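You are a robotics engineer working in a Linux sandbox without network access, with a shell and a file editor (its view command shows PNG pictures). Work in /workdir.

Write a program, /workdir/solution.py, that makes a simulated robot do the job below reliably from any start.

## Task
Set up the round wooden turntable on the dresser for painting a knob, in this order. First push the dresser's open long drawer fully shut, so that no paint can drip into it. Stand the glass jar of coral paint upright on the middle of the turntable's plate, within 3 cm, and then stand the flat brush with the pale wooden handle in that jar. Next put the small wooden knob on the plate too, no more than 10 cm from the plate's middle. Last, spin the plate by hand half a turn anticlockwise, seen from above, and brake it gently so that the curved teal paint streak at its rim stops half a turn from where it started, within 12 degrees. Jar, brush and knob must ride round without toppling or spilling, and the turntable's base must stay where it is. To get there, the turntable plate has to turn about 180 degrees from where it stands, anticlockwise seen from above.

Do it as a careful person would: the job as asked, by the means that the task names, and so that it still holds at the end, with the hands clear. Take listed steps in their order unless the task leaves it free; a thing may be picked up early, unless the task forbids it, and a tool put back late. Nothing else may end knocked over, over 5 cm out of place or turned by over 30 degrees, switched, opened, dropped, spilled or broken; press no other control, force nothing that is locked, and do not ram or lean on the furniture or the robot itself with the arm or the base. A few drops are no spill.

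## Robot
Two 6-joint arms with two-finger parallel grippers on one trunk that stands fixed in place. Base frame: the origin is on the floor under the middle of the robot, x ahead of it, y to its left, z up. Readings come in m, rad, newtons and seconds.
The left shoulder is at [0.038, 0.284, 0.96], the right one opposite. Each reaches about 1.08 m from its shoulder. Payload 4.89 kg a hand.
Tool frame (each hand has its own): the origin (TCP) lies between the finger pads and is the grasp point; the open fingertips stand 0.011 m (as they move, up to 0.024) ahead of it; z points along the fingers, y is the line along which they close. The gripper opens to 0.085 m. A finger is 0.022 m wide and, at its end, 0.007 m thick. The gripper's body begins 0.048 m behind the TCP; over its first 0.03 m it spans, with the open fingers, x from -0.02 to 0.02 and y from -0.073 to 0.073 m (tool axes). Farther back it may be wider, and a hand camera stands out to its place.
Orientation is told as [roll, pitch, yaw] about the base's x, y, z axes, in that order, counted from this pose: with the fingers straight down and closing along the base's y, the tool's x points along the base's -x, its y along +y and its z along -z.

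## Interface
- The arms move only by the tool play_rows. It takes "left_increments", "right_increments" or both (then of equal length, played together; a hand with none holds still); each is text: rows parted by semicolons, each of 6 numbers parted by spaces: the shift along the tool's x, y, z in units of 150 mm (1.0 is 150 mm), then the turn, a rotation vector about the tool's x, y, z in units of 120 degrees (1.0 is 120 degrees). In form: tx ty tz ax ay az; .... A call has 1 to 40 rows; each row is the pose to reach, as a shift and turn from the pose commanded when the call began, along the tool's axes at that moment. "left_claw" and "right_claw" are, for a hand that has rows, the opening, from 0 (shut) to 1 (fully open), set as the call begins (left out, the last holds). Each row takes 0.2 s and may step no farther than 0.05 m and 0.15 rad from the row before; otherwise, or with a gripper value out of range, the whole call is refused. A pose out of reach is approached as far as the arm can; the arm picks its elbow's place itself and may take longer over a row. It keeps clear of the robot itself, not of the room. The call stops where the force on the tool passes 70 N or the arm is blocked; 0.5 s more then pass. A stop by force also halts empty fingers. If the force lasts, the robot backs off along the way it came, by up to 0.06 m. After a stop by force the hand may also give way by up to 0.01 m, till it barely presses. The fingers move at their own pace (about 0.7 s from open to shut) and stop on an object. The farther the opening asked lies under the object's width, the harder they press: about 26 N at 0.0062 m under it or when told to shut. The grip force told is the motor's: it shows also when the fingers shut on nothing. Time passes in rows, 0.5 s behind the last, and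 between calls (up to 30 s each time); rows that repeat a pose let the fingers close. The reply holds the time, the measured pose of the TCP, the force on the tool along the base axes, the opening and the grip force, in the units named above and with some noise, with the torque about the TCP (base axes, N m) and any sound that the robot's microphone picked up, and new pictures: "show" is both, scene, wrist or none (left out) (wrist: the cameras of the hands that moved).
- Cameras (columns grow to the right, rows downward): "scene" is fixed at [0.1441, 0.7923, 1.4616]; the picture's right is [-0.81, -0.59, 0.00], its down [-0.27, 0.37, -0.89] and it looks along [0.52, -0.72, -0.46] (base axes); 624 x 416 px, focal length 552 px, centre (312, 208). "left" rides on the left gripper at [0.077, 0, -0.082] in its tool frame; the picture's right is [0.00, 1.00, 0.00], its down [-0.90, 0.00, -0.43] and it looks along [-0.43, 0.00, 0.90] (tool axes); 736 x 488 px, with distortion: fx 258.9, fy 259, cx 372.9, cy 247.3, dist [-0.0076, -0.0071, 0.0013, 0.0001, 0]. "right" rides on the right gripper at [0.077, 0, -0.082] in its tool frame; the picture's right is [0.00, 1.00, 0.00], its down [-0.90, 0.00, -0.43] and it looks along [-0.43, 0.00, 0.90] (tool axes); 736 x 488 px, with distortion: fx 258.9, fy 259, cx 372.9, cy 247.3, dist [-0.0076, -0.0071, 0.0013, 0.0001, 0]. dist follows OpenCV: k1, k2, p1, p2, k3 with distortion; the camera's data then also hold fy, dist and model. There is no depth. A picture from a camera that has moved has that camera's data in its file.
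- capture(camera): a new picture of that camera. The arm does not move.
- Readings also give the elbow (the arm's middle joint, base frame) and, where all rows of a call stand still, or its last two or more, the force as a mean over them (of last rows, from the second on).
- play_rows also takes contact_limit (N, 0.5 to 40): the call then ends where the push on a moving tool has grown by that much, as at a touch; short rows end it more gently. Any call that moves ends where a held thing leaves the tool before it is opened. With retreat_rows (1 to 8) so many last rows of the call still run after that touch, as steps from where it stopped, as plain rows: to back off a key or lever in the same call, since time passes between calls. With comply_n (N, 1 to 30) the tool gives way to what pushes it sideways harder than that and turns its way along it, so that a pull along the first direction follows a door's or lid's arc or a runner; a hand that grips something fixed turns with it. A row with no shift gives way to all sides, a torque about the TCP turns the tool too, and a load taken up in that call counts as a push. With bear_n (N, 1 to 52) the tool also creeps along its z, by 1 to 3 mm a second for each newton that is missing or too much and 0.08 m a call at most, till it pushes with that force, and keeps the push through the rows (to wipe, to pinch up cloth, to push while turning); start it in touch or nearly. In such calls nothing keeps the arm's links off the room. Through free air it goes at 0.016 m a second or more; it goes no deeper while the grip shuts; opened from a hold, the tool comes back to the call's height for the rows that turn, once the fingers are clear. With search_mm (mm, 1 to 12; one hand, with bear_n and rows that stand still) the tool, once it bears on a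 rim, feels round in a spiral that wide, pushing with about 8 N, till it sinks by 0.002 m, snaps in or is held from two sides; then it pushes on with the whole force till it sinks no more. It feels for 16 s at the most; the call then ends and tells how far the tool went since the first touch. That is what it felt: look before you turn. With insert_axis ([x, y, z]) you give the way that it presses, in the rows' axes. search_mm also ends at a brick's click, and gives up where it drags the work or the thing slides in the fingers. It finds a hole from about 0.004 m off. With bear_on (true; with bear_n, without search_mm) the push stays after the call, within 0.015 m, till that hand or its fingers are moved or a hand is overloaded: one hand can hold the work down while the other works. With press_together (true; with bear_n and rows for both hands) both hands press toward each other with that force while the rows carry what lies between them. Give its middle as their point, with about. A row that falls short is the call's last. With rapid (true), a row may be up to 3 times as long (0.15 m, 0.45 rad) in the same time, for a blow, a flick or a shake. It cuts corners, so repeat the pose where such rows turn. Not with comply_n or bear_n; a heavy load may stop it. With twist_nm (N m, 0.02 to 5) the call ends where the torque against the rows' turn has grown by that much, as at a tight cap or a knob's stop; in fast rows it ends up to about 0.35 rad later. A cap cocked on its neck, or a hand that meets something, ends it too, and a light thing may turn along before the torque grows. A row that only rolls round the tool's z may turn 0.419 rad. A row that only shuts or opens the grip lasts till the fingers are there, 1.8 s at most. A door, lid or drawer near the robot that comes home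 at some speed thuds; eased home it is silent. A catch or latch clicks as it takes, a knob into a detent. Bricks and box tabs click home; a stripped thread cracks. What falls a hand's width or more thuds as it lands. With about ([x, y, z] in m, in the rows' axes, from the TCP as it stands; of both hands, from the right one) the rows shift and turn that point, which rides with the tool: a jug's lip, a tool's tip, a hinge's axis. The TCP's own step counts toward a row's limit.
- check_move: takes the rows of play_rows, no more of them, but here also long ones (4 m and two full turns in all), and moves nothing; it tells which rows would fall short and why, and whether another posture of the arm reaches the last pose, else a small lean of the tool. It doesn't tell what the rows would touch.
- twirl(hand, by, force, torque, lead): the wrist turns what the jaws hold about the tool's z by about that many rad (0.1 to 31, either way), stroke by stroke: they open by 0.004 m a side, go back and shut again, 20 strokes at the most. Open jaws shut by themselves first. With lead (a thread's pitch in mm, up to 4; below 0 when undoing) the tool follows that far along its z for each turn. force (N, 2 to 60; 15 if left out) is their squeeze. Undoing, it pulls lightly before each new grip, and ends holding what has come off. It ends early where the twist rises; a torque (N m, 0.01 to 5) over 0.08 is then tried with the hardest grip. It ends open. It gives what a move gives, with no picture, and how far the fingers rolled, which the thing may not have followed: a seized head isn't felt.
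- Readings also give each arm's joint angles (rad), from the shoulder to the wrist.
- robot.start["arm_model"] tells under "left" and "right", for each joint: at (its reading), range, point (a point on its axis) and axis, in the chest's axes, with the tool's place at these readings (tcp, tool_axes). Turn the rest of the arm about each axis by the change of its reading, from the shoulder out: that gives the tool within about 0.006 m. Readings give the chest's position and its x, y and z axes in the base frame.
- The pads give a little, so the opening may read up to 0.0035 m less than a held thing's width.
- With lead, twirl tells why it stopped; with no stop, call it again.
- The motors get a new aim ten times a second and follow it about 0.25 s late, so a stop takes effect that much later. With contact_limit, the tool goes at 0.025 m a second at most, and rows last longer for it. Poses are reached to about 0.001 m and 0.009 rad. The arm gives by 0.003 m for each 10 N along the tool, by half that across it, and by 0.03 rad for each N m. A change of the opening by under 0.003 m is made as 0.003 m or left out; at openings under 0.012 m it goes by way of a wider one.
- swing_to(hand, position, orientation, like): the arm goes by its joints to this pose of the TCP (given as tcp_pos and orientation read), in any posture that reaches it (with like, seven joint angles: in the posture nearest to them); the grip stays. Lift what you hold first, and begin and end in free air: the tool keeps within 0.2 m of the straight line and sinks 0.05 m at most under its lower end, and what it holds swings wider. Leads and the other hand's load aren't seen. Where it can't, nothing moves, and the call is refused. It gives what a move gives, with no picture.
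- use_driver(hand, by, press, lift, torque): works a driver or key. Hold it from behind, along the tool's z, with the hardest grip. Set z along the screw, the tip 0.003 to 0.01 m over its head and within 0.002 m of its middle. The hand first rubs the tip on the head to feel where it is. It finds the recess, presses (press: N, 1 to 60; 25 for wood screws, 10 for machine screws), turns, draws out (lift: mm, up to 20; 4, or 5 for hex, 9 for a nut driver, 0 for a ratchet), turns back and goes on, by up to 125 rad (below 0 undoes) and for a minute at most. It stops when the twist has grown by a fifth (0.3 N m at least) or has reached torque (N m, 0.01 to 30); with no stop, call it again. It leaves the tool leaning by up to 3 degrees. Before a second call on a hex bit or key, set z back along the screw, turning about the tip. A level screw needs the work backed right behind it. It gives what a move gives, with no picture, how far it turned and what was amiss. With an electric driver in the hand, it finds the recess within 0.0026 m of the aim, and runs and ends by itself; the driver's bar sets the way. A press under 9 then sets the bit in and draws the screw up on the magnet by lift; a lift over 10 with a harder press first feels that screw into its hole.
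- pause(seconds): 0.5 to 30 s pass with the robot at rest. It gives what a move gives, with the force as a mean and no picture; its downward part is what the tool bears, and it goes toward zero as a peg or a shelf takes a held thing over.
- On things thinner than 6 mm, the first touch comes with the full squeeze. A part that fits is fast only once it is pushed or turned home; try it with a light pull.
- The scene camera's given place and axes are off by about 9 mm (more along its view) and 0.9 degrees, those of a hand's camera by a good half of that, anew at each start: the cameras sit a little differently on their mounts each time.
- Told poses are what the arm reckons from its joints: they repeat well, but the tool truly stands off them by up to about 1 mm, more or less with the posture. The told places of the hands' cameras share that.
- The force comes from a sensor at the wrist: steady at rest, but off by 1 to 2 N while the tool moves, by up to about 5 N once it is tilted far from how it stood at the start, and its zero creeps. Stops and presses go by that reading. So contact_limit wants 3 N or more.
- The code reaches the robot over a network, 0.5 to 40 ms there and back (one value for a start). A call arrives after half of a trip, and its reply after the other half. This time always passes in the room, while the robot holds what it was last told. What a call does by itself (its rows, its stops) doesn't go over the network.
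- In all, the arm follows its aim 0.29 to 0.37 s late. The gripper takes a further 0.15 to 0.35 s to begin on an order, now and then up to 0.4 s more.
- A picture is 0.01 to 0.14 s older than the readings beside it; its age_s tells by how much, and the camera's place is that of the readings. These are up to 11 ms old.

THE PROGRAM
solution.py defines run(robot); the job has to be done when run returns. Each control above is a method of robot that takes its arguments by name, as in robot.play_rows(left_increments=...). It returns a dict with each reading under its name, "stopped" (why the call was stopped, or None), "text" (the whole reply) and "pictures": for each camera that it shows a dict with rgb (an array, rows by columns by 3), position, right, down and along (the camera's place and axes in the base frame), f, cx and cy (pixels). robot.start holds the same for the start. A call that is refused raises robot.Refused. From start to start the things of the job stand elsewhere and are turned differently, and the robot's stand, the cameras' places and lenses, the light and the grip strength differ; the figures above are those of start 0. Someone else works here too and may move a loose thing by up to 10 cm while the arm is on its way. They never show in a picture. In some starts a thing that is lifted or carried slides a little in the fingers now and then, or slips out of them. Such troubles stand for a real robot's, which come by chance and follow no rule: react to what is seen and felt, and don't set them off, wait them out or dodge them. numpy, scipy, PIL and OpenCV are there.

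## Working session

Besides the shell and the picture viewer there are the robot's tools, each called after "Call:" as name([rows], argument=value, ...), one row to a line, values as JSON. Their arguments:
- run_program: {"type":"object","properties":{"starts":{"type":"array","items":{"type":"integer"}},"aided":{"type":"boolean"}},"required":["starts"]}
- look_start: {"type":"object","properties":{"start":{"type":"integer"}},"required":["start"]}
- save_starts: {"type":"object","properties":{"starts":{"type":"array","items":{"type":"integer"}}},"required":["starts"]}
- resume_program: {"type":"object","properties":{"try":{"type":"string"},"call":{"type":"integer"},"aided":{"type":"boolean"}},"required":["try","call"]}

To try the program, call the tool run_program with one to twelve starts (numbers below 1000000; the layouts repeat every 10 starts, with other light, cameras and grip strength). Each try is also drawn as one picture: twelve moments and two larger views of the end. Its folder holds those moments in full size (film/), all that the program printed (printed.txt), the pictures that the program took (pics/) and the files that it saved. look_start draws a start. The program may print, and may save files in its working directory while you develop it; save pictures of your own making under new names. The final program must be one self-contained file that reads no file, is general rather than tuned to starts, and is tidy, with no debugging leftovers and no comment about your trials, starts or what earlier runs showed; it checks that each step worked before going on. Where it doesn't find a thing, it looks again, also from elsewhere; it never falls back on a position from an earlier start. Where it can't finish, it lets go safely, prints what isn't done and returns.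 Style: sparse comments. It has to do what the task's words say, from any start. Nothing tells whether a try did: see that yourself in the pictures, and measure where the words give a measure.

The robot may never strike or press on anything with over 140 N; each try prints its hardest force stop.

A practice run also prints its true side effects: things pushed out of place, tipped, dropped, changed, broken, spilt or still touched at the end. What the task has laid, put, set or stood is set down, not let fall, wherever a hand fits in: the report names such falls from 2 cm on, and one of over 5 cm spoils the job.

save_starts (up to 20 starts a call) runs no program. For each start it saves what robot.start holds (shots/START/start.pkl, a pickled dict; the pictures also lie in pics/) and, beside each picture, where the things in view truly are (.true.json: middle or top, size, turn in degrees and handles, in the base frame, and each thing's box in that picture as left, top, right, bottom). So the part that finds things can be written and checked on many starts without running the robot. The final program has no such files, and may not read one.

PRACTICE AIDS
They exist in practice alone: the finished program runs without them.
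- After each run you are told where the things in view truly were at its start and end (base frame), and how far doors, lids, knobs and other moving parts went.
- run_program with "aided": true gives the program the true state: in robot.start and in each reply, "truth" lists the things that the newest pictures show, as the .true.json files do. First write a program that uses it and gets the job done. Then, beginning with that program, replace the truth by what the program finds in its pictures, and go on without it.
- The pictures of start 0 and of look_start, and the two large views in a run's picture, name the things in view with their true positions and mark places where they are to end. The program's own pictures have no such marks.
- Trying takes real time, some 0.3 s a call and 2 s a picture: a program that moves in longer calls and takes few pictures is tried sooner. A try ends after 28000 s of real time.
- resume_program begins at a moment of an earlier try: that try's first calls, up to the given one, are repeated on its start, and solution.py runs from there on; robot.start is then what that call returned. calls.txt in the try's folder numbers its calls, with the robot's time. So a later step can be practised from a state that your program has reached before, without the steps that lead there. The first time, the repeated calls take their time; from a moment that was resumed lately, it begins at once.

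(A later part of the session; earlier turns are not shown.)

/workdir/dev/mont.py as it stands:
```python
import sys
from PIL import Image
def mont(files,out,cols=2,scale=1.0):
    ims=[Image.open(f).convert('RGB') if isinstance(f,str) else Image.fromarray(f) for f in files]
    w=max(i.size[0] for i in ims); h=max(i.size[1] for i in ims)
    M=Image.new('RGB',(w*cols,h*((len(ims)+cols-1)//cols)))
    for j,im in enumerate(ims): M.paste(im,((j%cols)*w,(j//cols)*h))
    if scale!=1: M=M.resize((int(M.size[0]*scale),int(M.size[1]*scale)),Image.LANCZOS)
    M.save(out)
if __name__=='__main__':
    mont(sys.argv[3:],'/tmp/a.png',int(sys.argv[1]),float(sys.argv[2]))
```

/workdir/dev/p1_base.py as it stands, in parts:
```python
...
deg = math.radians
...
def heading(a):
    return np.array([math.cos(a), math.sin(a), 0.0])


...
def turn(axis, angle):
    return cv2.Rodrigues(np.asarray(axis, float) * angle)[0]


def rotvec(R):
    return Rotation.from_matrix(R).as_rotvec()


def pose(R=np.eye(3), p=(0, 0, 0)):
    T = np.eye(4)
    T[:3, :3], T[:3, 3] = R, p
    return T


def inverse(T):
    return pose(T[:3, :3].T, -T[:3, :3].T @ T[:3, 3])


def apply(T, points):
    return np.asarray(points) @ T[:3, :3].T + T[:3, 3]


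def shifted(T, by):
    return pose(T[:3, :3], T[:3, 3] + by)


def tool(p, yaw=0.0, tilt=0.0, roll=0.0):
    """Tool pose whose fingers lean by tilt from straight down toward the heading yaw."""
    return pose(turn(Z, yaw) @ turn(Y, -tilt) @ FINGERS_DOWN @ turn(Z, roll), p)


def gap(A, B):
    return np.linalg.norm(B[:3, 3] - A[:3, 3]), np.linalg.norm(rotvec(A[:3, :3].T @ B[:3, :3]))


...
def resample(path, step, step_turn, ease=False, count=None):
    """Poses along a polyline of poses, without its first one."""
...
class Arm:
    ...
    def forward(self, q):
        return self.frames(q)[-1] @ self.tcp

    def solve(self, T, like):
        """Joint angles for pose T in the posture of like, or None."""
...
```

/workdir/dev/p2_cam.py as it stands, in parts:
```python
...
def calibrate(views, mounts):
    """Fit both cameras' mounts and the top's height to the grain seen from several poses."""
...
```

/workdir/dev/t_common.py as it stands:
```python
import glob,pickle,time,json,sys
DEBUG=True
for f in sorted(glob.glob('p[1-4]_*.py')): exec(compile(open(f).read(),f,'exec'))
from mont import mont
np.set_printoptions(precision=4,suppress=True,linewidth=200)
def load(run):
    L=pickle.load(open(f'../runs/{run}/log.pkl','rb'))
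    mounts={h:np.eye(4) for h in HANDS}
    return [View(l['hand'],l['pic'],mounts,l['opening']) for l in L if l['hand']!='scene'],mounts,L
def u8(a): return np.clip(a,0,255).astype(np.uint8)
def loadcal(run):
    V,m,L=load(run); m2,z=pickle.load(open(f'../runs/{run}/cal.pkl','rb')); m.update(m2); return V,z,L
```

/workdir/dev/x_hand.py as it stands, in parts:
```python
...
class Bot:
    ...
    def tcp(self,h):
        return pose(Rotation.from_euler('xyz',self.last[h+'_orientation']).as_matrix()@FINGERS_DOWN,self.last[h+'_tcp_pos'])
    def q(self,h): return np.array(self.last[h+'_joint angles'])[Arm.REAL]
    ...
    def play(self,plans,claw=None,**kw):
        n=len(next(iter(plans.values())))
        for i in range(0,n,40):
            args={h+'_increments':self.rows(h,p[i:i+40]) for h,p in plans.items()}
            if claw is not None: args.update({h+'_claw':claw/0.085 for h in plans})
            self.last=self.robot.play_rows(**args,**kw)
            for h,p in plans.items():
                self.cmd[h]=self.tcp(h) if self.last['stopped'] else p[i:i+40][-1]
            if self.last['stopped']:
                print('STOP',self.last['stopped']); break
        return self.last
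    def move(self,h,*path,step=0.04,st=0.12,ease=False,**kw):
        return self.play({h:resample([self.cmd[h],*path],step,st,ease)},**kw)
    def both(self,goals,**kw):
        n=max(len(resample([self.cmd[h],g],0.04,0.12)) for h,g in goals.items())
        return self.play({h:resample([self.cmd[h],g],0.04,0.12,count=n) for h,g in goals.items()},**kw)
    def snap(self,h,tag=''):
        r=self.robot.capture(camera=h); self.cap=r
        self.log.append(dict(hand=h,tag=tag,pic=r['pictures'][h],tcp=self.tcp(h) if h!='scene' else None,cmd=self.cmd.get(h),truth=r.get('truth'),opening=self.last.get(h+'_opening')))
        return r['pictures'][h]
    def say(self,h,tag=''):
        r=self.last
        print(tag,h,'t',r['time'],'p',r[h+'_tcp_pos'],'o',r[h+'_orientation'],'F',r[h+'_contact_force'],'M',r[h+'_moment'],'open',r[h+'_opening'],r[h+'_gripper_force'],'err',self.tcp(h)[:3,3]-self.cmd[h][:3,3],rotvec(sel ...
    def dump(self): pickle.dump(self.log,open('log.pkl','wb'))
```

View /tmp/a.png

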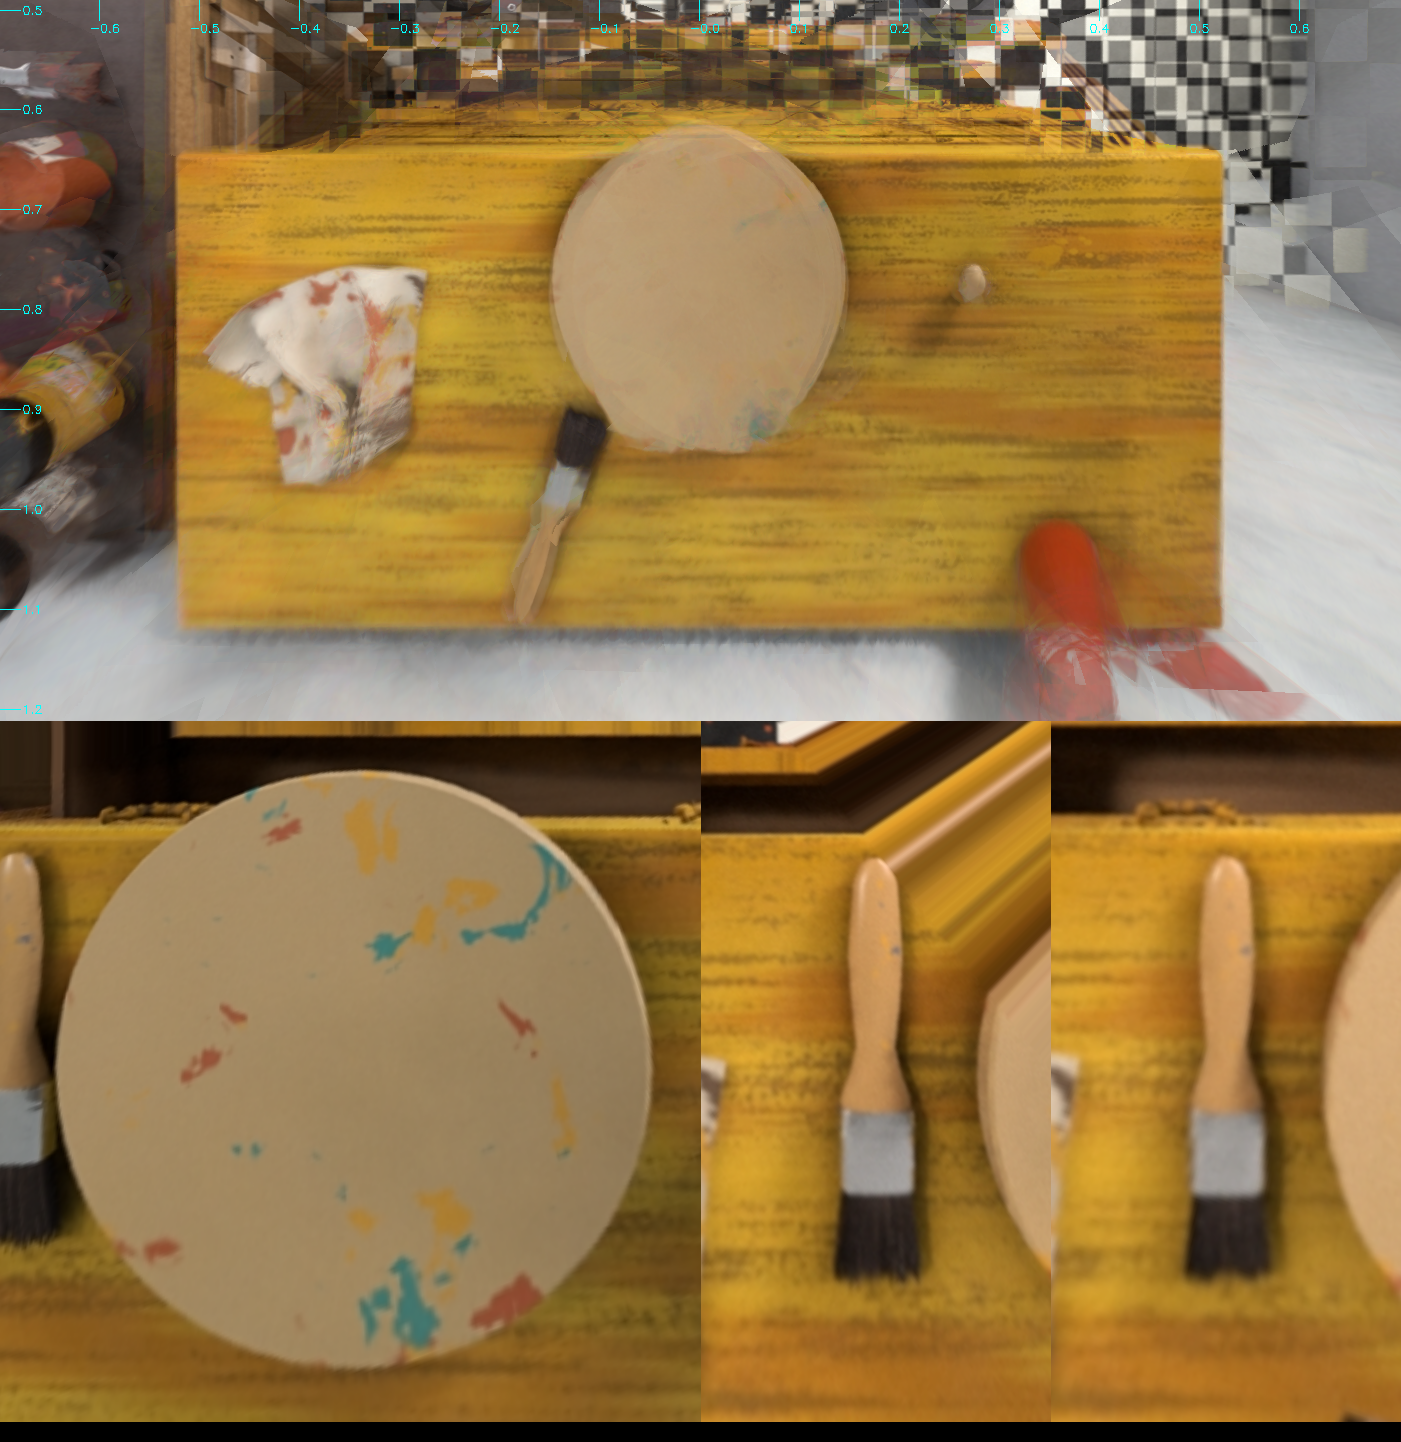

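```bash
cd /workdir/dev
cat > e2.py <<'EOF'

def run(robot):
    b=Bot(robot)
    T={t['name']:t for t in robot.start['truth']}
    c=np.array(T['turntable']['top'])
    L,R='left','right'
    parkL=tool((0.45,0.45,1.22),deg(-35),deg(30)); parkR=tool((0.45,-0.42,1.22),deg(35),deg(30))
    b.both({L:tool((0.45,0.1,1.15),0,deg(25)),R:parkR},claw=0.0)
    b.snap(L,'drawer')
    P=tool((c[0]-0.25,c[1]-0.03,0.60),0,deg(40))
    b.move(L,shifted(P,[0,0,0.4]),P); b.say(L,'pre'); print(b.q(L), b.arm[L].solve(P,b.q(L))); b.snap(L,'drawer')
    for k in range(12):
        b.move(L,shifted(b.cmd[L],[0.02,0,0]),step=0.005,contact_limit=25); b.say(L,'push')
        if b.last['stopped']: print(b.last['text'][:300]); break
    b.last=robot.pause(seconds=0.5); b.say(L,'pause'); b.snap(L,'shut')
    b.move(L,shifted(P,[0.03,0,0]),shifted(P,[0.03,0,0.5]),claw=0.085); b.snap(L,'shut')
    # jar
    j=np.array(T['mixing jar']['centre']); G=tool((j[0],j[1],0.99-0.025),deg(-10),deg(20))
    b.move(L,shifted(G,[0,0,0.12])); b.move(L,shifted(G,[0,0,0.05])); b.snap(L,'jar above'); b.say(L,'above')
    b.move(L,G,step=0.005,contact_limit=4); b.say(L,'down'); b.snap(L,'jar at')
    b.play({L:[b.cmd[L]]},claw=0); b.say(L,'closed')
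    b.move(L,shifted(G,[0,0,0.055]),step=0.02,ease=True); b.say(L,'lifted'); b.snap(L,'jar held')
    b.last=robot.pause(seconds=0.5); b.say(L,'pause')
    Q=tool((c[0],c[1],0.99-0.025+0.036),deg(-35),deg(20))
    b.move(L,shifted(Q,[0,0,0.019]),step=0.025,ease=True); b.say(L,'over'); b.snap(R,'jar over')
    b.move(L,shifted(Q,[0,0,-0.005]),step=0.002,contact_limit=4); b.say(L,'set')
    b.play({L:[b.cmd[L]]},claw=0.085); b.say(L,'opened')
    b.move(L,shifted(Q,[0,0,0.1]),step=0.02,ease=True); b.snap(L,'jar set'); b.move(L,parkL)
    # brush
    br=T['flat brush']; yaw=deg(br['yaw']); B=pose(turn(Z,yaw),br['centre'])
    G=tool(apply(B,[-0.045,0,0]),yaw,deg(30)); G[2,3]=0.905+0.0255
    b.move(R,shifted(G,[0,0,0.1]),claw=0.045); b.snap(R,'brush above'); b.say(R,'above')
    b.move(R,shifted(G,[0,0,0.02])); b.move(R,shifted(G,[0,0,-0.01]),step=0.002,contact_limit=4); b.say(R,'touch')
    G=shifted(b.tcp(R),[0,0,0.004]); b.move(R,G)
    b.play({R:[b.cmd[R]]},claw=0); b.say(R,'closed'); b.snap(R,'brush gripped')
    rel=inverse(B)@G
    b.move(R,shifted(G,[0,0,0.2]),step=0.025,ease=True); b.say(R,'lifted'); b.snap(R,'brush held')
    def stand(tip,az,lean):
        Rm=turn(Z,az)@turn(Y,math.pi/2-lean); return pose(Rm,tip-Rm[:,0]*0.107)@rel
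    az=deg(35); tip=c+[0,0,0.007]+heading(az)*0.01
    b.move(R,stand(tip+[0,0,0.11],az,0),step=0.03,ease=True); b.say(R,'over'); b.snap(R,'brush over'); b.snap(L,'brush over')
    b.move(R,stand(tip+[0,0,0.02],az,0),step=0.02,ease=True)
    b.move(R,stand(tip+[0,0,-0.005],az,deg(12)),step=0.002,contact_limit=3); b.say(R,'in'); b.snap(L,'brush in')
    b.play({R:[b.cmd[R]]},claw=0.05); b.say(R,'opened'); b.snap(L,'brush free'); b.snap(R,'brush free')
    b.move(R,b.cmd[R]@pose(p=(0,0,-0.1)),parkR); b.snap(R,'brush free'); print([t for t in b.cap['truth'] if 'brush' in t['name'] or 'plate' in t['name'] or 'jar' in t['name']])
    # knob
    k=np.array(T['wooden knob']['centre']); G=tool((k[0],k[1],0.93),deg(0),deg(10))
    b.move(L,shifted(G,[0,0,0.1]),claw=0.06); b.snap(L,'knob above'); b.move(L,G,step=0.02)
    b.play({L:[b.cmd[L]]},claw=0); b.say(L,'closed')
    b.move(L,shifted(G,[0,0,0.06]),step=0.02); b.snap(L,'knob held')
    Q=tool(c*[1,1,0]+heading(deg(125))*0.082+[0,0,0.93+0.036],deg(-55),deg(20))
    b.move(L,shifted(Q,[-0.03,0.04,0.024]),shifted(Q,[0,0,0.01]),step=0.03,ease=True)
    b.move(L,shifted(Q,[0,0,-0.005]),step=0.002,contact_limit=3); b.say(L,'set')
    b.play({L:[b.cmd[L]]},claw=0.055); b.move(L,b.cmd[L]@pose(p=(0,0,-0.1)),claw=0.055); b.snap(L,'knob set')
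    b.dump()
EOF
cat p1_base.py x_hand.py e2.py > ../solution.py
```

```text
(no output)
```

Call:
run_program(starts=[4], aided=true)

```text
start 4: the program ran to its end; ended at 95 s after 63 calls; force stops 0; side effects: none; picture: runs/005_start4/film.png
truly, at the start (base frame, m): middle dresser drawer middle [0.688, 0.05, 0.544], slid to 0.1 (shut 0.0, open 0.3); mixing jar middle [0.674, 0.35, 0.948], turned 131.0 degrees; turntable top [0.71, 0.05, 0.941], turned -90.0 degrees; flat brush middle [0.713, -0.146, 0.913], turned 0.0 degrees; wooden knob middle [0.745, 0.509, 0.92], turned -63.0 degrees; turntable plate middle [0.71, 0.05, 0.933], turned to -0.0 degrees (shut 0.0, open 360.0)
truly, at the end (base frame, m): middle dresser drawer middle [0.788, 0.05, 0.544], slid to -0.0 (shut 0.0, open 0.3); mixing jar middle [0.606, 0.222, 0.948], turned 81.0 degrees; turntable top [0.71, 0.05, 0.941], turned -90.0 degrees; flat brush middle [0.674, -0.114, 0.913], turned 173.0 degrees; wooden knob middle [0.664, 0.113, 0.956], turned -118.0 degrees; turntable plate middle [0.71, 0.05, 0.933], turned to 0.2 degrees (shut 0.0, open 360.0); turntable middle [0.71, 0.05, 0.914], turned -90.0 degrees; right top drawer pull middle [0.603, -0.17, 0.759], turned to 0.0 degrees (shut 0.0, open 100.0); left top drawer pull middle [0.603, 0.27, 0.759], turned to 0.0 degrees (shut 0.0, open 100.0); cotton rag middle [0.816, -0.31, 0.916], its own corners [[0.834, -0.301, 0.907], [0.922, -0.363, 0.906], [0.782, -0.426, 0.933], [0.711, -0.222, 0.908]], 52% lying open; left top dresser drawer middle [0.798, 0.27, 0.755], slid to 0.0 (shut 0.0, open 0.3); right top dresser drawer middle [0.798, -0.17, 0.755], slid to 0.0 (shut 0.0, open 0.3); terracotta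 paint jar middle [0.635, -0.68, 0.867], turned -80.0 degrees; white oval brush middle [0.524, -0.734, 0.833], turned 86.0 degrees
truly, parts that move: middle dresser drawer slides from 0 (shut) to 300 (open) mm: 100 at the start, -0 to 100 on the way, -0 at the end; turntable plate turns from 0 (shut) to 360 (open) degrees: -0 at the start, -0 to 0.2 on the way, 0.2 at the end; right middle drawer pull turns from 0 (shut) to 100 (open) degrees: 0 at the start, 0 to 0 on the way, 0 at the end; left middle drawer pull turns from 0 (shut) to 100 (open) degrees: 0 at the start, 0 to 0 on the way, 0 at the end; right top drawer pull turns from 0 (shut) to 100 (open) degrees: 0 at the start, 0 to 0 on the way, 0 at the end; left top drawer pull turns from 0 (shut) to 100 (open) degrees: 0 at the start, 0 to 0 on the way, 0 at the end; right top dresser drawer slides from 0 (shut) to 300 (open) mm: 0 at the start, 0 to 0 on the way, 0 at the end; left top dresser drawer slides from 0 (shut) to 300 (open) mm: 0 at the start, 0 to 0 on the way, 0 at the end
in row 13 (right hand): the force on the tool changed by as much as was asked; the commanded pose now lies on the row's line, as far along as the tool got
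touch right t 57.7 p [0.6683, -0.1472, 0.9294] o [-0.004, -0.529, 0.005] F [1.5, -0.9, 1.8] M [0.1, 0.25, 0.07] open 0.0455 0.1 err [0. 0. 0.] [0. 0. 0.]
closed right t 60.0 p [0.6684, -0.1476, 0.9335] o [-0.005, -0.529, 0.002] F [1.6, -1.0, 0.9] M [0.09, 0.22, 0.04] open 0.0252 28.4 err [ 0.0001 -0.0004  0.0001] [-0.0009 -0.     -0.0035]
lifted right t 63.1 p [0.6686, -0.1476, 1.1334] o [-0.005, -0.527, 0.004] F [2.2, -0.9, 0.4] M [0.08, 0.35, 0.05] open 0.0252 27.8 err [ 0.0003 -0.0004  0.    ] [-0.0009  0.002  -0.0015]
over right t 65.7 p [0.699, -0.0518, 1.1671] o [-0.127, 0.164, 0.244] F [-0.3, -0.1, -0.9] M [0.01, -0.03, -0.01] open 0.0252 27.8 err [-0.0366 -0.1183 -0.0426] [ 0.2649 -0.846  -0.2728]
in right t 71.7 p [0.7064, -0.0577, 1.1192] o [-0.126, -0.044, 0.274] F [0.1, 0.1, -0.9] M [-0.02, 0.03, 0.01] open 0.0252 27.6 err [-0.003  -0.1058  0.0236] [ 0.2668 -0.8454 -0.2693]
opened right t 73.2 p [0.7065, -0.0576, 1.1193] o [-0.126, -0.044, 0.274] F [0.4, 0.3, -0.1] M [-0.05, 0.04, 0.0] open 0.0497 0.1 err [-0.0029 -0.1057  0.0237] [ 0.2668 -0.8454 -0.2693]
[{'name': 'mixing jar', 'centre': [0.678, 0.348, 0.948], 'size': [0.084, 0.082, 0.085], 'yaw': 134.0, 'tilt': 0, 'foot_top_z': [0.905, 0.99]}, {'name': 'flat brush', 'centre': [0.674, -0.114, 0.913], 'size': [0.214, 0.041, 0.016], 'yaw': 173.0, 'tilt': 0, 'foot_top_z': [0.905, 0.921]}, {'name': 'turntable plate', 'centre': [0.71, 0.05, 0.933], 'moves': 'turns', 'axis': [0.0, 0.0, 1.0], 'pivot': [0.71, 0.05, 0.905], 'now': 0.2, 'shut_open': [0.0, 360.0]}, {'name': 'terracotta paint jar', 'centre': [0.635, -0.68, 0.867], 'size': [0.089, 0.087, 0.094], 'yaw': -80.0, 'tilt': 0, 'foot_top_z': [0.82, 0.914]}, {'name': 'white oval brush', 'centre': [0.524, -0.734, 0.833], 'size': [0.207, 0.049, 0.026], 'yaw': 86.0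, 'tilt': 0, 'foot_top_z': [0.82, 0.846]}]
closed left t 83.9 p [0.7444, 0.5078, 0.9296] o [0.0, -0.174, -0.004] F [0.0, -0.3, 0.6] M [0.04, -0.06, -0.01] open 0.0328 27.9 err [-0.0006 -0.0012 -0.0004] [ 0.      0.0005 -0.004 ]
STOP stopped in row 7 (left hand): the force on the tool changed by as much as was asked; the commanded pose now lies on the row's line, as far along as the tool got
set left t 92.1 p [0.661, 0.1167, 0.9668] o [-0.005, -0.347, -0.96] F [0.6, -1.5, 1.2] M [0.2, 0.1, -0.01] open 0.0328 27.7 err [0. 0. 0.] [0. 0. 0.]
```

```bash
cd /workdir; head -36 runs/005_start4/printed.txt | cut -c1-230
```

```text
pre left t 7.8 p [0.4603, 0.0201, 0.6003] o [-0.002, -0.7, 0.004] F [0.5, -0.3, -2.5] M [0.06, -0.25, -0.06] open 0.0 21.1 err [0.0003 0.0001 0.0003] [-0.0015 -0.0019  0.0027]
[0.733 1.176 2.037 3.77  2.016 0.606] [0.7319 1.176  2.0371 3.771  2.0148 0.6028]
push left t 9.5 p [0.4801, 0.0203, 0.6007] o [-0.002, -0.7, 0.004] F [-0.1, -0.5, -2.6] M [0.09, -0.31, -0.03] open 0.0 21.0 err [0.0001 0.0003 0.0007] [-0.0015 -0.0019  0.0027]
push left t 11.1 p [0.4929, 0.0198, 0.6008] o [0.0, -0.689, 0.002] F [-23.1, 2.0, 2.7] M [0.02, -0.08, -0.03] open 0.0 18.3 err [-0.0071 -0.0002  0.0008] [-0.      0.0091  0.002 ]
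push left t 12.7 p [0.5124, 0.02, 0.6009] o [0.0, -0.689, 0.0] F [-23.7, 2.0, 2.9] M [0.05, -0.12, 0.02] open 0.0 17.6 err [-0.0076 -0.      0.0009] [0.     0.0091 0.    ]
push left t 14.3 p [0.532, 0.0201, 0.6007] o [0.002, -0.689, 0.0] F [-23.5, 2.0, 2.5] M [0.12, -0.15, 0.03] open 0.0 18.1 err [-0.008   0.0001  0.0007] [0.0015 0.0091 0.0013]
push left t 15.9 p [0.552, 0.02, 0.6009] o [0.002, -0.689, 0.0] F [-23.6, 2.4, 3.3] M [0.07, -0.14, 0.03] open 0.0 17.9 err [-0.008  -0.      0.0009] [0.0015 0.0091 0.0013]
push left t 17.6 p [0.5721, 0.0199, 0.6007] o [0.002, -0.689, 0.0] F [-23.1, 1.0, 2.1] M [0.09, -0.11, -0.03] open 0.0 17.7 err [-0.0079 -0.0001  0.0007] [0.0015 0.0091 0.0013]
push left t 19.2 p [0.5907, 0.0199, 0.6006] o [0.002, -0.688, -0.002] F [-26.4, 1.9, 3.3] M [0.14, -0.05, 0.0] open 0.0 18.2 err [-0.0093 -0.0001  0.0006] [ 0.0015  0.0101 -0.0007]
STOP stopped in row 4 (left hand): the force on the tool changed by as much as was asked; the commanded pose now lies on the row's line, as far along as the tool got
push left t 20.6 p [0.5907, 0.0199, 0.5999] o [0.0, -0.682, 0.0] F [-1.9, 0.3, -2.6] M [0.09, -0.23, -0.02] open 0.0 18.0 err [0. 0. 0.] [0. 0. 0.]
time: 20.6
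left_tcp_pos: [0.5907, 0.0199, 0.5999]
left_orientation: [0.0, -0.682, 0.0]
left_contact_force: [-1.9, 0.3, -2.6]
left_moment: [0.09, -0.23, -0.02]
left_opening: 0.0
left_gripper_force: 18.0
left_joint angles: [0.567, 1.189, 0.0, 1.808, 3.597, 1.918, 0.459]
left_elbow: [0.3891, 0.202, 1.1
pause left t 21.6 p [0.5906, 0.0199, 0.5996] o [0.0, -0.695, 0.001] F [-5.8, 0.9, -1.2] M [0.09, -0.26, -0.02] open 0.0 18.0 err [-0.0001  0.     -0.0003] [ 0.    -0.013  0.001]
above left t 29.4 p [0.6679, 0.3494, 1.0168] o [0.002, -0.368, -0.173] F [-0.2, -0.5, -0.5] M [0.08, -0.08, -0.03] open 0.0851 0.1 err [-0.0061 -0.0006  0.0018] [-0.0014 -0.019   0.0022]
STOP stopped in row 6 (left hand): the force on the tool changed by as much as was asked; the commanded pose now lies on the row's line, as far along as the tool got
down left t 31.2 p [0.6684, 0.3497, 0.9979] o [0.002, -0.367, -0.171] F [0.6, -0.1, -1.3] M [0.07, -0.03, -0.04] open 0.0851 0.2 err [0. 0. 0.] [0. 0. 0.]
closed left t 33.0 p [0.6681, 0.35, 0.999] o [0.007, -0.363, -0.173] F [0.7, -0.4, 2.0] M [0.17, -0.04, 0.0] open 0.0832 27.7 err [-0.0003  0.0003  0.0011] [ 0.0053  0.0031 -0.0002]
STOP stopped in row 2 (left hand): the held thing left the tool; the commanded pose is now the measured one
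lifted left t 34.1 p [0.6736, 0.3498, 1.0197] o [0.001, -0.345, -0.181] F [0.4, -0.2, -1.4] M [0.05, -0.05, -0.05] open 0.0527 2.0 err [0. 0. 0.] [0. 0. 0.]
pause left t 35.2 p [0.6736, 0.3498, 1.0195] o [0.003, -0.345, -0.181] F [0.3, -0.4, -1.1] M [0.07, -0.07, -0.04] open 0.0 22.2 err [ 0.      0.     -0.0002] [ 0.0019 -0.0003  0.0007]
over left t 39.6 p [0.7093, 0.0501, 1.0202] o [0.003, -0.351, -0.613] F [1.1, -0.3, -0.7] M [0.07, 0.1, -0.06] open 0.0 22.5 err [-0.0007  0.0001  0.0002] [ 0.0012 -0.0032 -0.0011]
set left t 42.7 p [0.7097, 0.0503, 0.9958] o [0.003, -0.351, -0.613] F [0.2, -0.6, 0.0] M [0.12, 0.02, -0.02] open 0.0 22.3 err [-0.0003  0.0003 -0.0002] [ 0.0012 -0.0032 -0.0011]
opened left t 44.5 p [0.7097, 0.0503, 0.9957] o [0.003, -0.351, -0.613] F [0.6, -0.1, 0.2] M [0.05, 0.07, -0.05] open 0.0851 0.1 err [-0.0003  0.0003 -0.0003] [ 0.0012 -0.0032 -0.0011]
above right t 53.5 p [0.6683, -0.1472, 1.03] o [-0.005, -0.529, 0.005] F [1.7, -0.6, 0.6] M [0.04, 0.25, 0.05] open 0.0455 0.1 err [ 0.0003 -0.0012 -0.0005] [-0.0043 -0.0054  0.0025]
STOP stopped in row 13 (right hand): the force on the tool changed by as much as was asked; the commanded pose now lies on the row's line, as far along as the tool got
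touch right t 57.7 p [0.6683, -0.1472, 0.9294] o [-0.004, -0.529, 0.005] F [1.5, -0.9, 1.8] M [0.1, 0.25, 0.07] open 0.0455 0.1 err [0. 0. 0.] [0. 0. 0.]
closed right t 60.0 p [0.6684, -0.1476, 0.9335] o [-0.005, -0.529, 0.002] F [1.6, -1.0, 0.9] M [0.09, 0.22, 0.04] open 0.0252 28.4 err [ 0.0001 -0.0004  0.0001] [-0.0009 -0.     -0.0035]
lifted right t 63.1 p [0.6686, -0.1476, 1.1334] o [-0.005, -0.527, 0.004] F [2.2, -0.9, 0.4] M [0.08, 0.35, 0.05] open 0.0252 27.8 err [ 0.0003 -0.0004  0.    ] [-0.0009  0.002  -0.0015]
```

View /workdir/runs/005_start4/film.png

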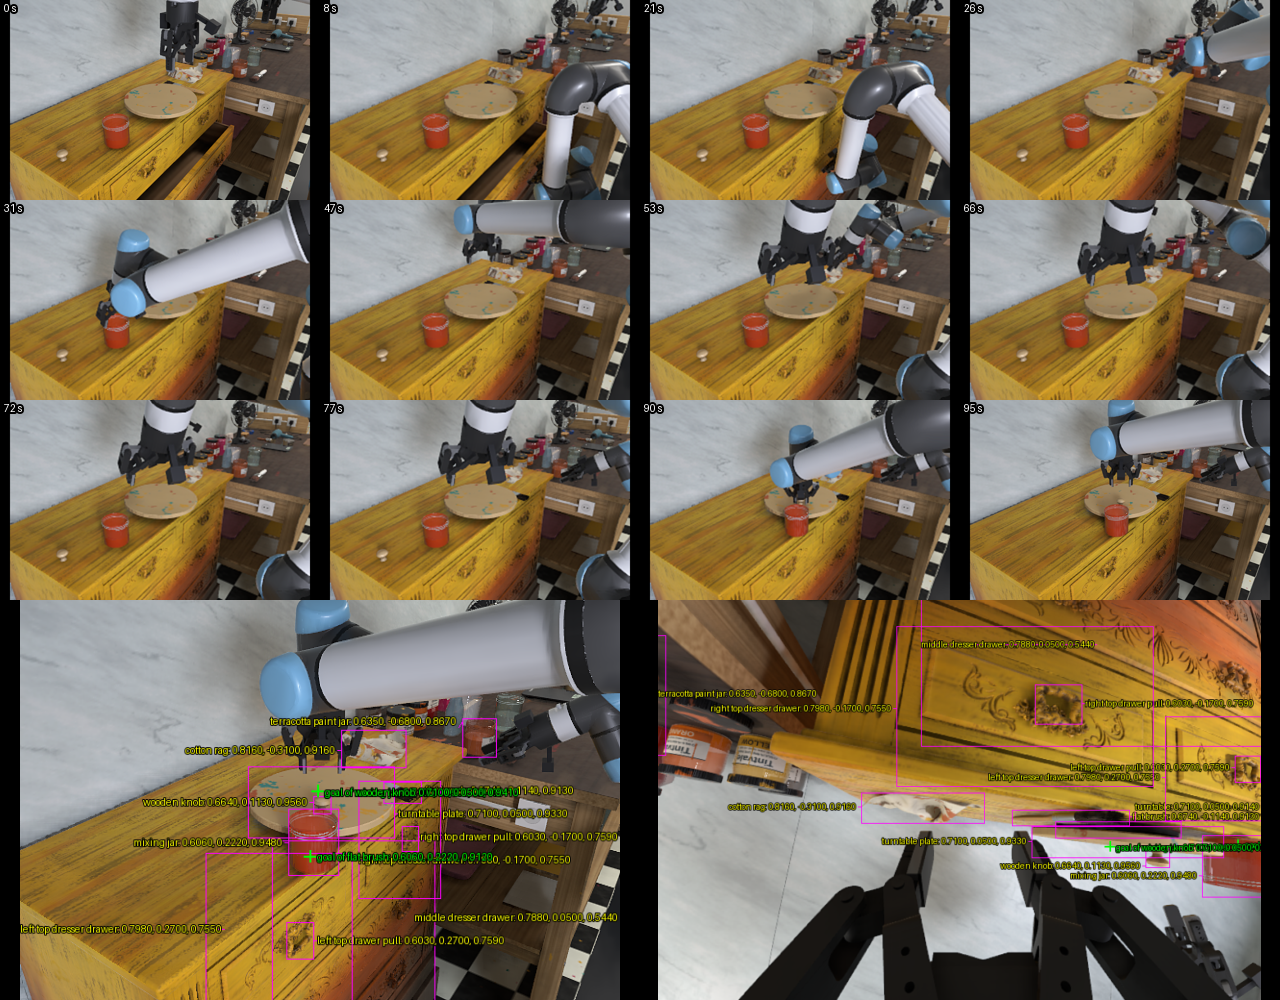

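```bash
cd /workdir/dev
python3 - <<'EOF'
s=open('x_hand.py').read()
s=s.replace("""                self.cmd[h]=self.tcp(h) if self.last['stopped'] else p[i:i+40][-1]
""","""                if not self.last['stopped']: self.cmd[h]=p[i:i+40][-1]
                elif 'line' in self.last['stopped']:
                    fine=resample([self.cmd[h]]+p[i:i+40],0.0003,0.002)
                    self.cmd[h]=min(fine,key=lambda T:gap(T,self.tcp(h))[0]+0.02*gap(T,self.tcp(h))[1])
                else: self.cmd[h]=self.tcp(h)
""")
s=s.replace("print('STOP',self.last['stopped'])","print('STOP',self.last['stopped'][:70])")
s+='''    def joint(self,h,T,**kw):
        A=self.arm[h]; q0=A.solve(self.cmd[h],self.q(h)); q1=A.solve(T,q0)
        assert q1 is not None
        n=int(np.abs(q1-q0).max()/0.05)+2
        return self.move(h,*[A.forward(q0+(q1-q0)*s) for s in np.linspace(0,1,n)[1:-1]],T,**kw)
    def truth(self,*names):
        r=self.robot.capture(camera='scene')
        print('   TRUTH',[(t['name'],t['centre'],t.get('tilt'),t.get('yaw'),t.get('now')) for t in r['truth'] if t['name'] in names])
        return {t['name']:t for t in r['truth']}
'''
s=s.replace("print(tag,h,'t',r['time'],'p',r[h+'_tcp_pos'],'o',r[h+'_orientation'],","print(tag,h,r['time'],'p',r[h+'_tcp_pos'],").replace(",rotvec(self.tcp(h)[:3,:3]@self.cmd[h][:3,:3].T))",")")
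open('x_hand.py','w').write(s)
EOF
cat > e3.py <<'EOF'

def run(robot):
    b=Bot(robot)
    T={t['name']:t for t in robot.start['truth']}
    c=np.array(T['turntable']['top'])
    L,R='left','right'
    parkL=tool((0.42,0.40,1.2),deg(-45),deg(35)); parkR=tool((0.42,-0.38,1.2),deg(45),deg(35))
    b.both({L:parkL,R:parkR},claw=0.03)
    j=np.array(T['mixing jar']['centre']); tilt=deg(30 if j[0]>0.9 else 10)
    def pinch(p,yaw): return tool(p+heading(yaw+math.pi/2)*0.038-heading(yaw)*0.012*math.tan(tilt)+[0,0,0.085-0.008],yaw,tilt)
    G=pinch(j*[1,1,0]+[0,0,0.905],deg(-8))
    b.joint(L,shifted(G,[0,0,0.1])); b.move(L,G@pose(p=(0,0,-0.04))); b.snap(L,'jar above')
    b.move(L,G,step=0.005,contact_limit=4); b.say(L,'down'); b.snap(L,'jar at')
    b.play({L:[b.cmd[L]]},claw=0); b.say(L,'closed'); b.truth('mixing jar')
    b.move(L,shifted(G,[0,0,0.055]),step=0.02,ease=True); b.say(L,'lifted'); b.snap(L,'jar held'); b.truth('mixing jar')
    Q=pinch(c,deg(-35))
    b.move(L,shifted(Q,[0,0,0.019]),step=0.025,ease=True); b.say(L,'over'); b.snap(R,'jar over'); b.truth('mixing jar')
    b.move(L,shifted(Q,[0,0,-0.005]),step=0.002,contact_limit=4); b.say(L,'set')
    b.play({L:[b.cmd[L]]},claw=0.03); b.say(L,'opened')
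    b.move(L,Q@pose(p=(0,0,-0.08)),step=0.02,ease=True); b.snap(L,'jar set'); b.joint(L,parkL); b.truth('mixing jar','turntable plate')
    br=T['flat brush']; yaw=deg(br['yaw']); B=pose(turn(Z,yaw),br['centre'])
    if br['centre'][0]>0.9: b.dump(); return
    G=tool(apply(B,[-0.045,0,0])-heading(yaw)*0.007,yaw,deg(30)); G[2,3]=0.931
    b.joint(R,shifted(G,[0,0,0.1]),claw=0.045); b.snap(R,'brush above')
    b.move(R,shifted(G,[0,0,0.02])); b.move(R,shifted(G,[0,0,-0.01]),step=0.002,contact_limit=4); b.say(R,'touch')
    G=shifted(b.cmd[R],[0,0,0.003]); b.move(R,G)
    b.play({R:[b.cmd[R]]},claw=0); b.say(R,'closed'); b.snap(R,'brush gripped'); b.truth('flat brush')
    rel=inverse(B)@G
    b.move(R,shifted(G,[0,0,0.25]),step=0.025,ease=True); b.say(R,'lifted'); b.snap(R,'brush held'); b.truth('flat brush')
    def stand(tip,az,lean):
        Rm=turn(Z,az+math.pi)@turn(Y,math.pi/2-lean); return pose(Rm,tip-Rm[:,0]*0.107)@rel
    az=deg(70); tip=c+[0,0,0.007]+heading(az)*0.012
    b.joint(R,stand(tip+[0,0,0.12],az,0),step=0.03,ease=True); b.say(R,'over'); b.snap(R,'brush over'); b.snap(L,'brush over'); b.truth('flat brush')
    b.move(R,stand(tip+[0,0,0.02],az,0),step=0.02,ease=True)
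    b.move(R,stand(tip+[0,0,0.012],az,-deg(14)),step=0.02,ease=True); b.say(R,'leaned')
    b.move(R,stand(tip+[0,0,-0.005],az,-deg(14)),step=0.002,contact_limit=3); b.say(R,'in'); b.snap(L,'brush in'); b.truth('flat brush','mixing jar')
    b.play({R:[b.cmd[R]]},claw=0.05); b.say(R,'opened'); b.snap(L,'brush free'); b.snap(R,'brush free'); b.truth('flat brush','mixing jar')
    b.move(R,b.cmd[R]@pose(p=(0,0,-0.1))); b.joint(R,parkR); b.snap(R,'brush free'); b.truth('flat brush','mixing jar','turntable plate')
    # spin
    def rim(a,z): return tool(c+heading(a)*0.125+[0,0,z],deg(-25),deg(15))@pose(p=(0,0,-0.024))
    b.joint(L,rim(deg(90),0.1),claw=0); b.move(L,rim(deg(90),0.015)); b.move(L,rim(deg(90),-0.005),step=0.002,contact_limit=4); b.say(L,'touch')
    z=(b.cmd[L]@pose(p=(0,0,0.024)))[2,3]-c[2]; print(z)
    b.last=robot.pause(seconds=0.5); b.say(L,'pause')
    for k in range(3):
        b.move(L,*[rim(deg(a),z-0.001) for a in np.linspace(90+60*k,150+60*k,13)],step=0.012,ease=True); b.say(L,'turned'); b.truth('flat brush','mixing jar','turntable plate')
    b.move(L,rim(deg(270),0.05),step=0.01,ease=True); b.truth('turntable plate'); robot.pause(seconds=3); b.truth('turntable plate'); b.snap(R,'end')
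    b.dump()
EOF
cat p1_base.py x_hand.py e3.py > ../solution.py
```

```text
(no output)
```

Call:
run_program(starts=[4,5], aided=true)

```text
start 4: the program ran to its end; ended at 90 s after 63 calls; force stops 0; side effects: none; picture: runs/006_start4/film.png
truly, at the start (base frame, m): middle dresser drawer middle [0.688, 0.05, 0.544], slid to 0.1 (shut 0.0, open 0.3); mixing jar middle [0.674, 0.35, 0.948], turned 131.0 degrees; turntable top [0.71, 0.05, 0.941], turned -90.0 degrees; flat brush middle [0.713, -0.146, 0.913], turned 0.0 degrees; wooden knob middle [0.745, 0.509, 0.92], turned -63.0 degrees; turntable plate middle [0.71, 0.05, 0.933], turned to -0.0 degrees (shut 0.0, open 360.0)
truly, at the end (base frame, m): middle dresser drawer middle [0.688, 0.05, 0.544], slid to 0.1 (shut 0.0, open 0.3); mixing jar middle [0.709, 0.051, 0.984], turned -99.0 degrees; turntable top [0.71, 0.05, 0.941], turned 66.0 degrees; flat brush middle [0.735, 0.076, 1.034], turned -135.0 degrees; wooden knob middle [0.745, 0.509, 0.92], turned -63.0 degrees; turntable plate middle [0.71, 0.05, 0.933], turned to 156.4 degrees (shut 0.0, open 360.0); cotton rag middle [0.816, -0.31, 0.916], its own corners [[0.834, -0.301, 0.907], [0.922, -0.363, 0.906], [0.782, -0.426, 0.933], [0.711, -0.222, 0.908]], 52% lying open; right top drawer pull middle [0.603, -0.17, 0.759], turned to 0.0 degrees (shut 0.0, open 100.0); right top dresser drawer middle [0.798, -0.17, 0.755], slid to 0.0 (shut 0.0, open 0.3); left top drawer pull middle [0.603, 0.27, 0.759], turned to 0.0 degrees (shut 0.0, open 100.0); left top dresser drawer middle [0.798, 0.27, 0.755], slid to 0.0 (shut 0.0, open 0.3)
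truly, parts that move: middle dresser drawer slides from 0 (shut) to 300 (open) mm: 100 at the start, 100 to 100 on the way, 100 at the end; turntable plate turns from 0 (shut) to 360 (open) degrees: -0 at the start, -0 to 156.4 on the way, 156.4 at the end; left top drawer pull turns from 0 (shut) to 100 (open) degrees: 0 at the start, 0 to 0 on the way, 0 at the end; left top dresser drawer slides from 0 (shut) to 300 (open) mm: 0 at the start, 0 to 0 on the way, 0 at the end; right top dresser drawer slides from 0 (shut) to 300 (open) mm: 0 at the start, 0 to 0 on the way, 0 at the end; right top drawer pull turns from 0 (shut) to 100 (open) degrees: 0 at the start, 0 to 0 on the way, 0 at the end; right middle drawer pull turns from 0 (shut) to 100 (open) degrees: 0 at the start, 0 to 0 on the way, 0 at the end
4 p [0.7079, 0.0423, 1.2279] F [0.5, -1.5, 0.1] M [0.01, 0.06, 0.12] open 0.0259 28.0 err [ 0.0004 -0.0008  0.0009]
   TRUTH [('flat brush', [0.714, 0.061, 1.176], 90, 127.0, None)]
leaned right 51.2 p [0.6952, 0.0067, 1.1094] F [0.7, -1.5, 0.7] M [-0.13, 0.1, 0.15] open 0.0259 27.5 err [ 0.0007 -0.0008 -0.0002]
STOP stopped in row 9 (right hand): the force on the tool changed by as muc
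in right 53.8 p [0.6946, 0.0067, 1.0958] F [1.2, -1.0, 2.0] M [-0.11, 0.05, 0.15] open 0.0259 27.7 err [ 0.0001 -0.0008 -0.0001]
   TRUTH [('mixing jar', [0.711, 0.049, 0.984], 0, 105.0, None), ('flat brush', [0.705, 0.037, 1.051], 104, 73.0, None)]
opened right 55.1 p [0.6955, 0.0073, 1.0958] F [0.5, -1.2, 1.3] M [-0.15, 0.1, 0.12] open 0.0504 0.0 err [ 0.001  -0.0002 -0.0001]
   TRUTH [('mixing jar', [0.711, 0.049, 0.984], 0, 105.0, None), ('flat brush', [0.696, 0.015, 1.042], 119, 70.0, None)]
   TRUTH [('mixing jar', [0.711, 0.049, 0.984], 0, 105.0, None), ('flat brush', [0.698, 0.016, 1.034], 127, 69.0, None), ('turntable plate', [0.71, 0.05, 0.933], None, None, 0.2)]
STOP stopped in row 10 (left hand): the force on the tool changed by as muc
touch left 70.7 p [0.7046, 0.177, 0.9667] F [0.9, -0.3, 0.3] M [0.07, 0.11, -0.02] open 0.0 18.1 err [ 0.0002 -0.0006  0.0001]
0.002462686567164196
pause left 71.8 p [0.7046, 0.177, 0.9667] F [1.1, -0.3, 0.0] M [0.06, 0.12, -0.03] open 0.0 22.0 err [ 0.0002 -0.0006  0.0001]
turned left 75.8 p [0.5957, 0.1141, 0.9667] F [1.4, -0.3, 2.2] M [0.03, 0.04, -0.03] open 0.0 18.0 err [-0.0004 -0.001   0.0011]
   TRUTH [('mixing jar', [0.711, 0.051, 0.984], 0, 161.0, None), ('flat brush', [0.731, 0.021, 1.034], 127, 125.0, None), ('turntable plate', [0.71, 0.05, 0.933], None, None, 56.0)]
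turned left 79.8 p [0.5958, -0.0103, 0.9666] F [-0.1, -0.3, 2.3] M [0.05, 0.01, -0.03] open 0.0 17.9 err [-0.0003 -0.0004  0.001 ]
   TRUTH [('mixing jar', [0.71, 0.051, 0.984], 0, -144.0, None), ('flat brush', [0.746, 0.051, 1.034], 127, 180.0, None), ('turntable plate', [0.71, 0.05, 0.933], None, None, 111.0)]
turned left 83.9 p [0.7041, -0.073, 0.9664] F [0.2, -1.2, 0.6] M [0.09, 0.0, 0.0] open 0.0 17.7 err [-0.0003 -0.0006  0.0008]
   TRUTH [('mixing jar', [0.709, 0.051, 0.984], 0, -99.0, None), ('flat brush', [0.735, 0.076, 1.034], 127, -135.0, None), ('turntable plate', [0.71, 0.05, 0.933], None, None, 156.4)]
   TRUTH [('turntable plate', [0.71, 0.05, 0.933], None, None, 156.4)]
   TRUTH [('turntable plate', [0.71, 0.05, 0.933], None, None, 156.4)]

start 5: the program crashed; ended at 3 s after 1 calls; force stops 0; side effects: none; picture: runs/006_start5/film.png
truly, at the start (base frame, m): middle dresser drawer middle [0.738, 0.0, 0.544], slid to 0.1 (shut 0.0, open 0.3); mixing jar middle [1.046, 0.356, 0.948], turned 51.0 degrees; turntable top [0.76, 0.0, 0.941], turned -90.0 degrees; flat brush middle [0.998, -0.147, 0.913], turned 163.0 degrees; wooden knob middle [0.764, 0.272, 0.92], turned 82.0 degrees; turntable plate middle [0.76, 0.0, 0.933], turned to -0.0 degrees (shut 0.0, open 360.0)
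truly, at the end (base frame, m): middle dresser drawer middle [0.738, 0.0, 0.544], slid to 0.1 (shut 0.0, open 0.3); mixing jar middle [1.046, 0.356, 0.948], turned 51.0 degrees; turntable top [0.76, 0.0, 0.941], turned -90.0 degrees; flat brush middle [0.998, -0.147, 0.913], turned 163.0 degrees; wooden knob middle [0.764, 0.272, 0.92], turned 82.0 degrees; turntable plate middle [0.76, 0.0, 0.933], turned to -0.0 degrees (shut 0.0, open 360.0)
truly, parts that move: middle dresser drawer slides from 0 (shut) to 300 (open) mm: 100 at the start, 100 to 100 on the way, 100 at the end; turntable plate turns from 0 (shut) to 360 (open) degrees: -0 at the start, -0 to -0 on the way, -0 at the end
Traceback (most recent call last):
  File "solution.py", line 236, in run
    b.joint(L,shifted(G,[0,0,0.1])); b.move(L,G@pose(p=(0,0,-0.04))); b.snap(L,'jar above')
    ~~~~~~~^^^^^^^^^^^^^^^^^^^^^^^^
  File "solution.py", line 218, in joint
    assert q1 is not None
           ^^^^^^^^^^^^^^
AssertionError
```

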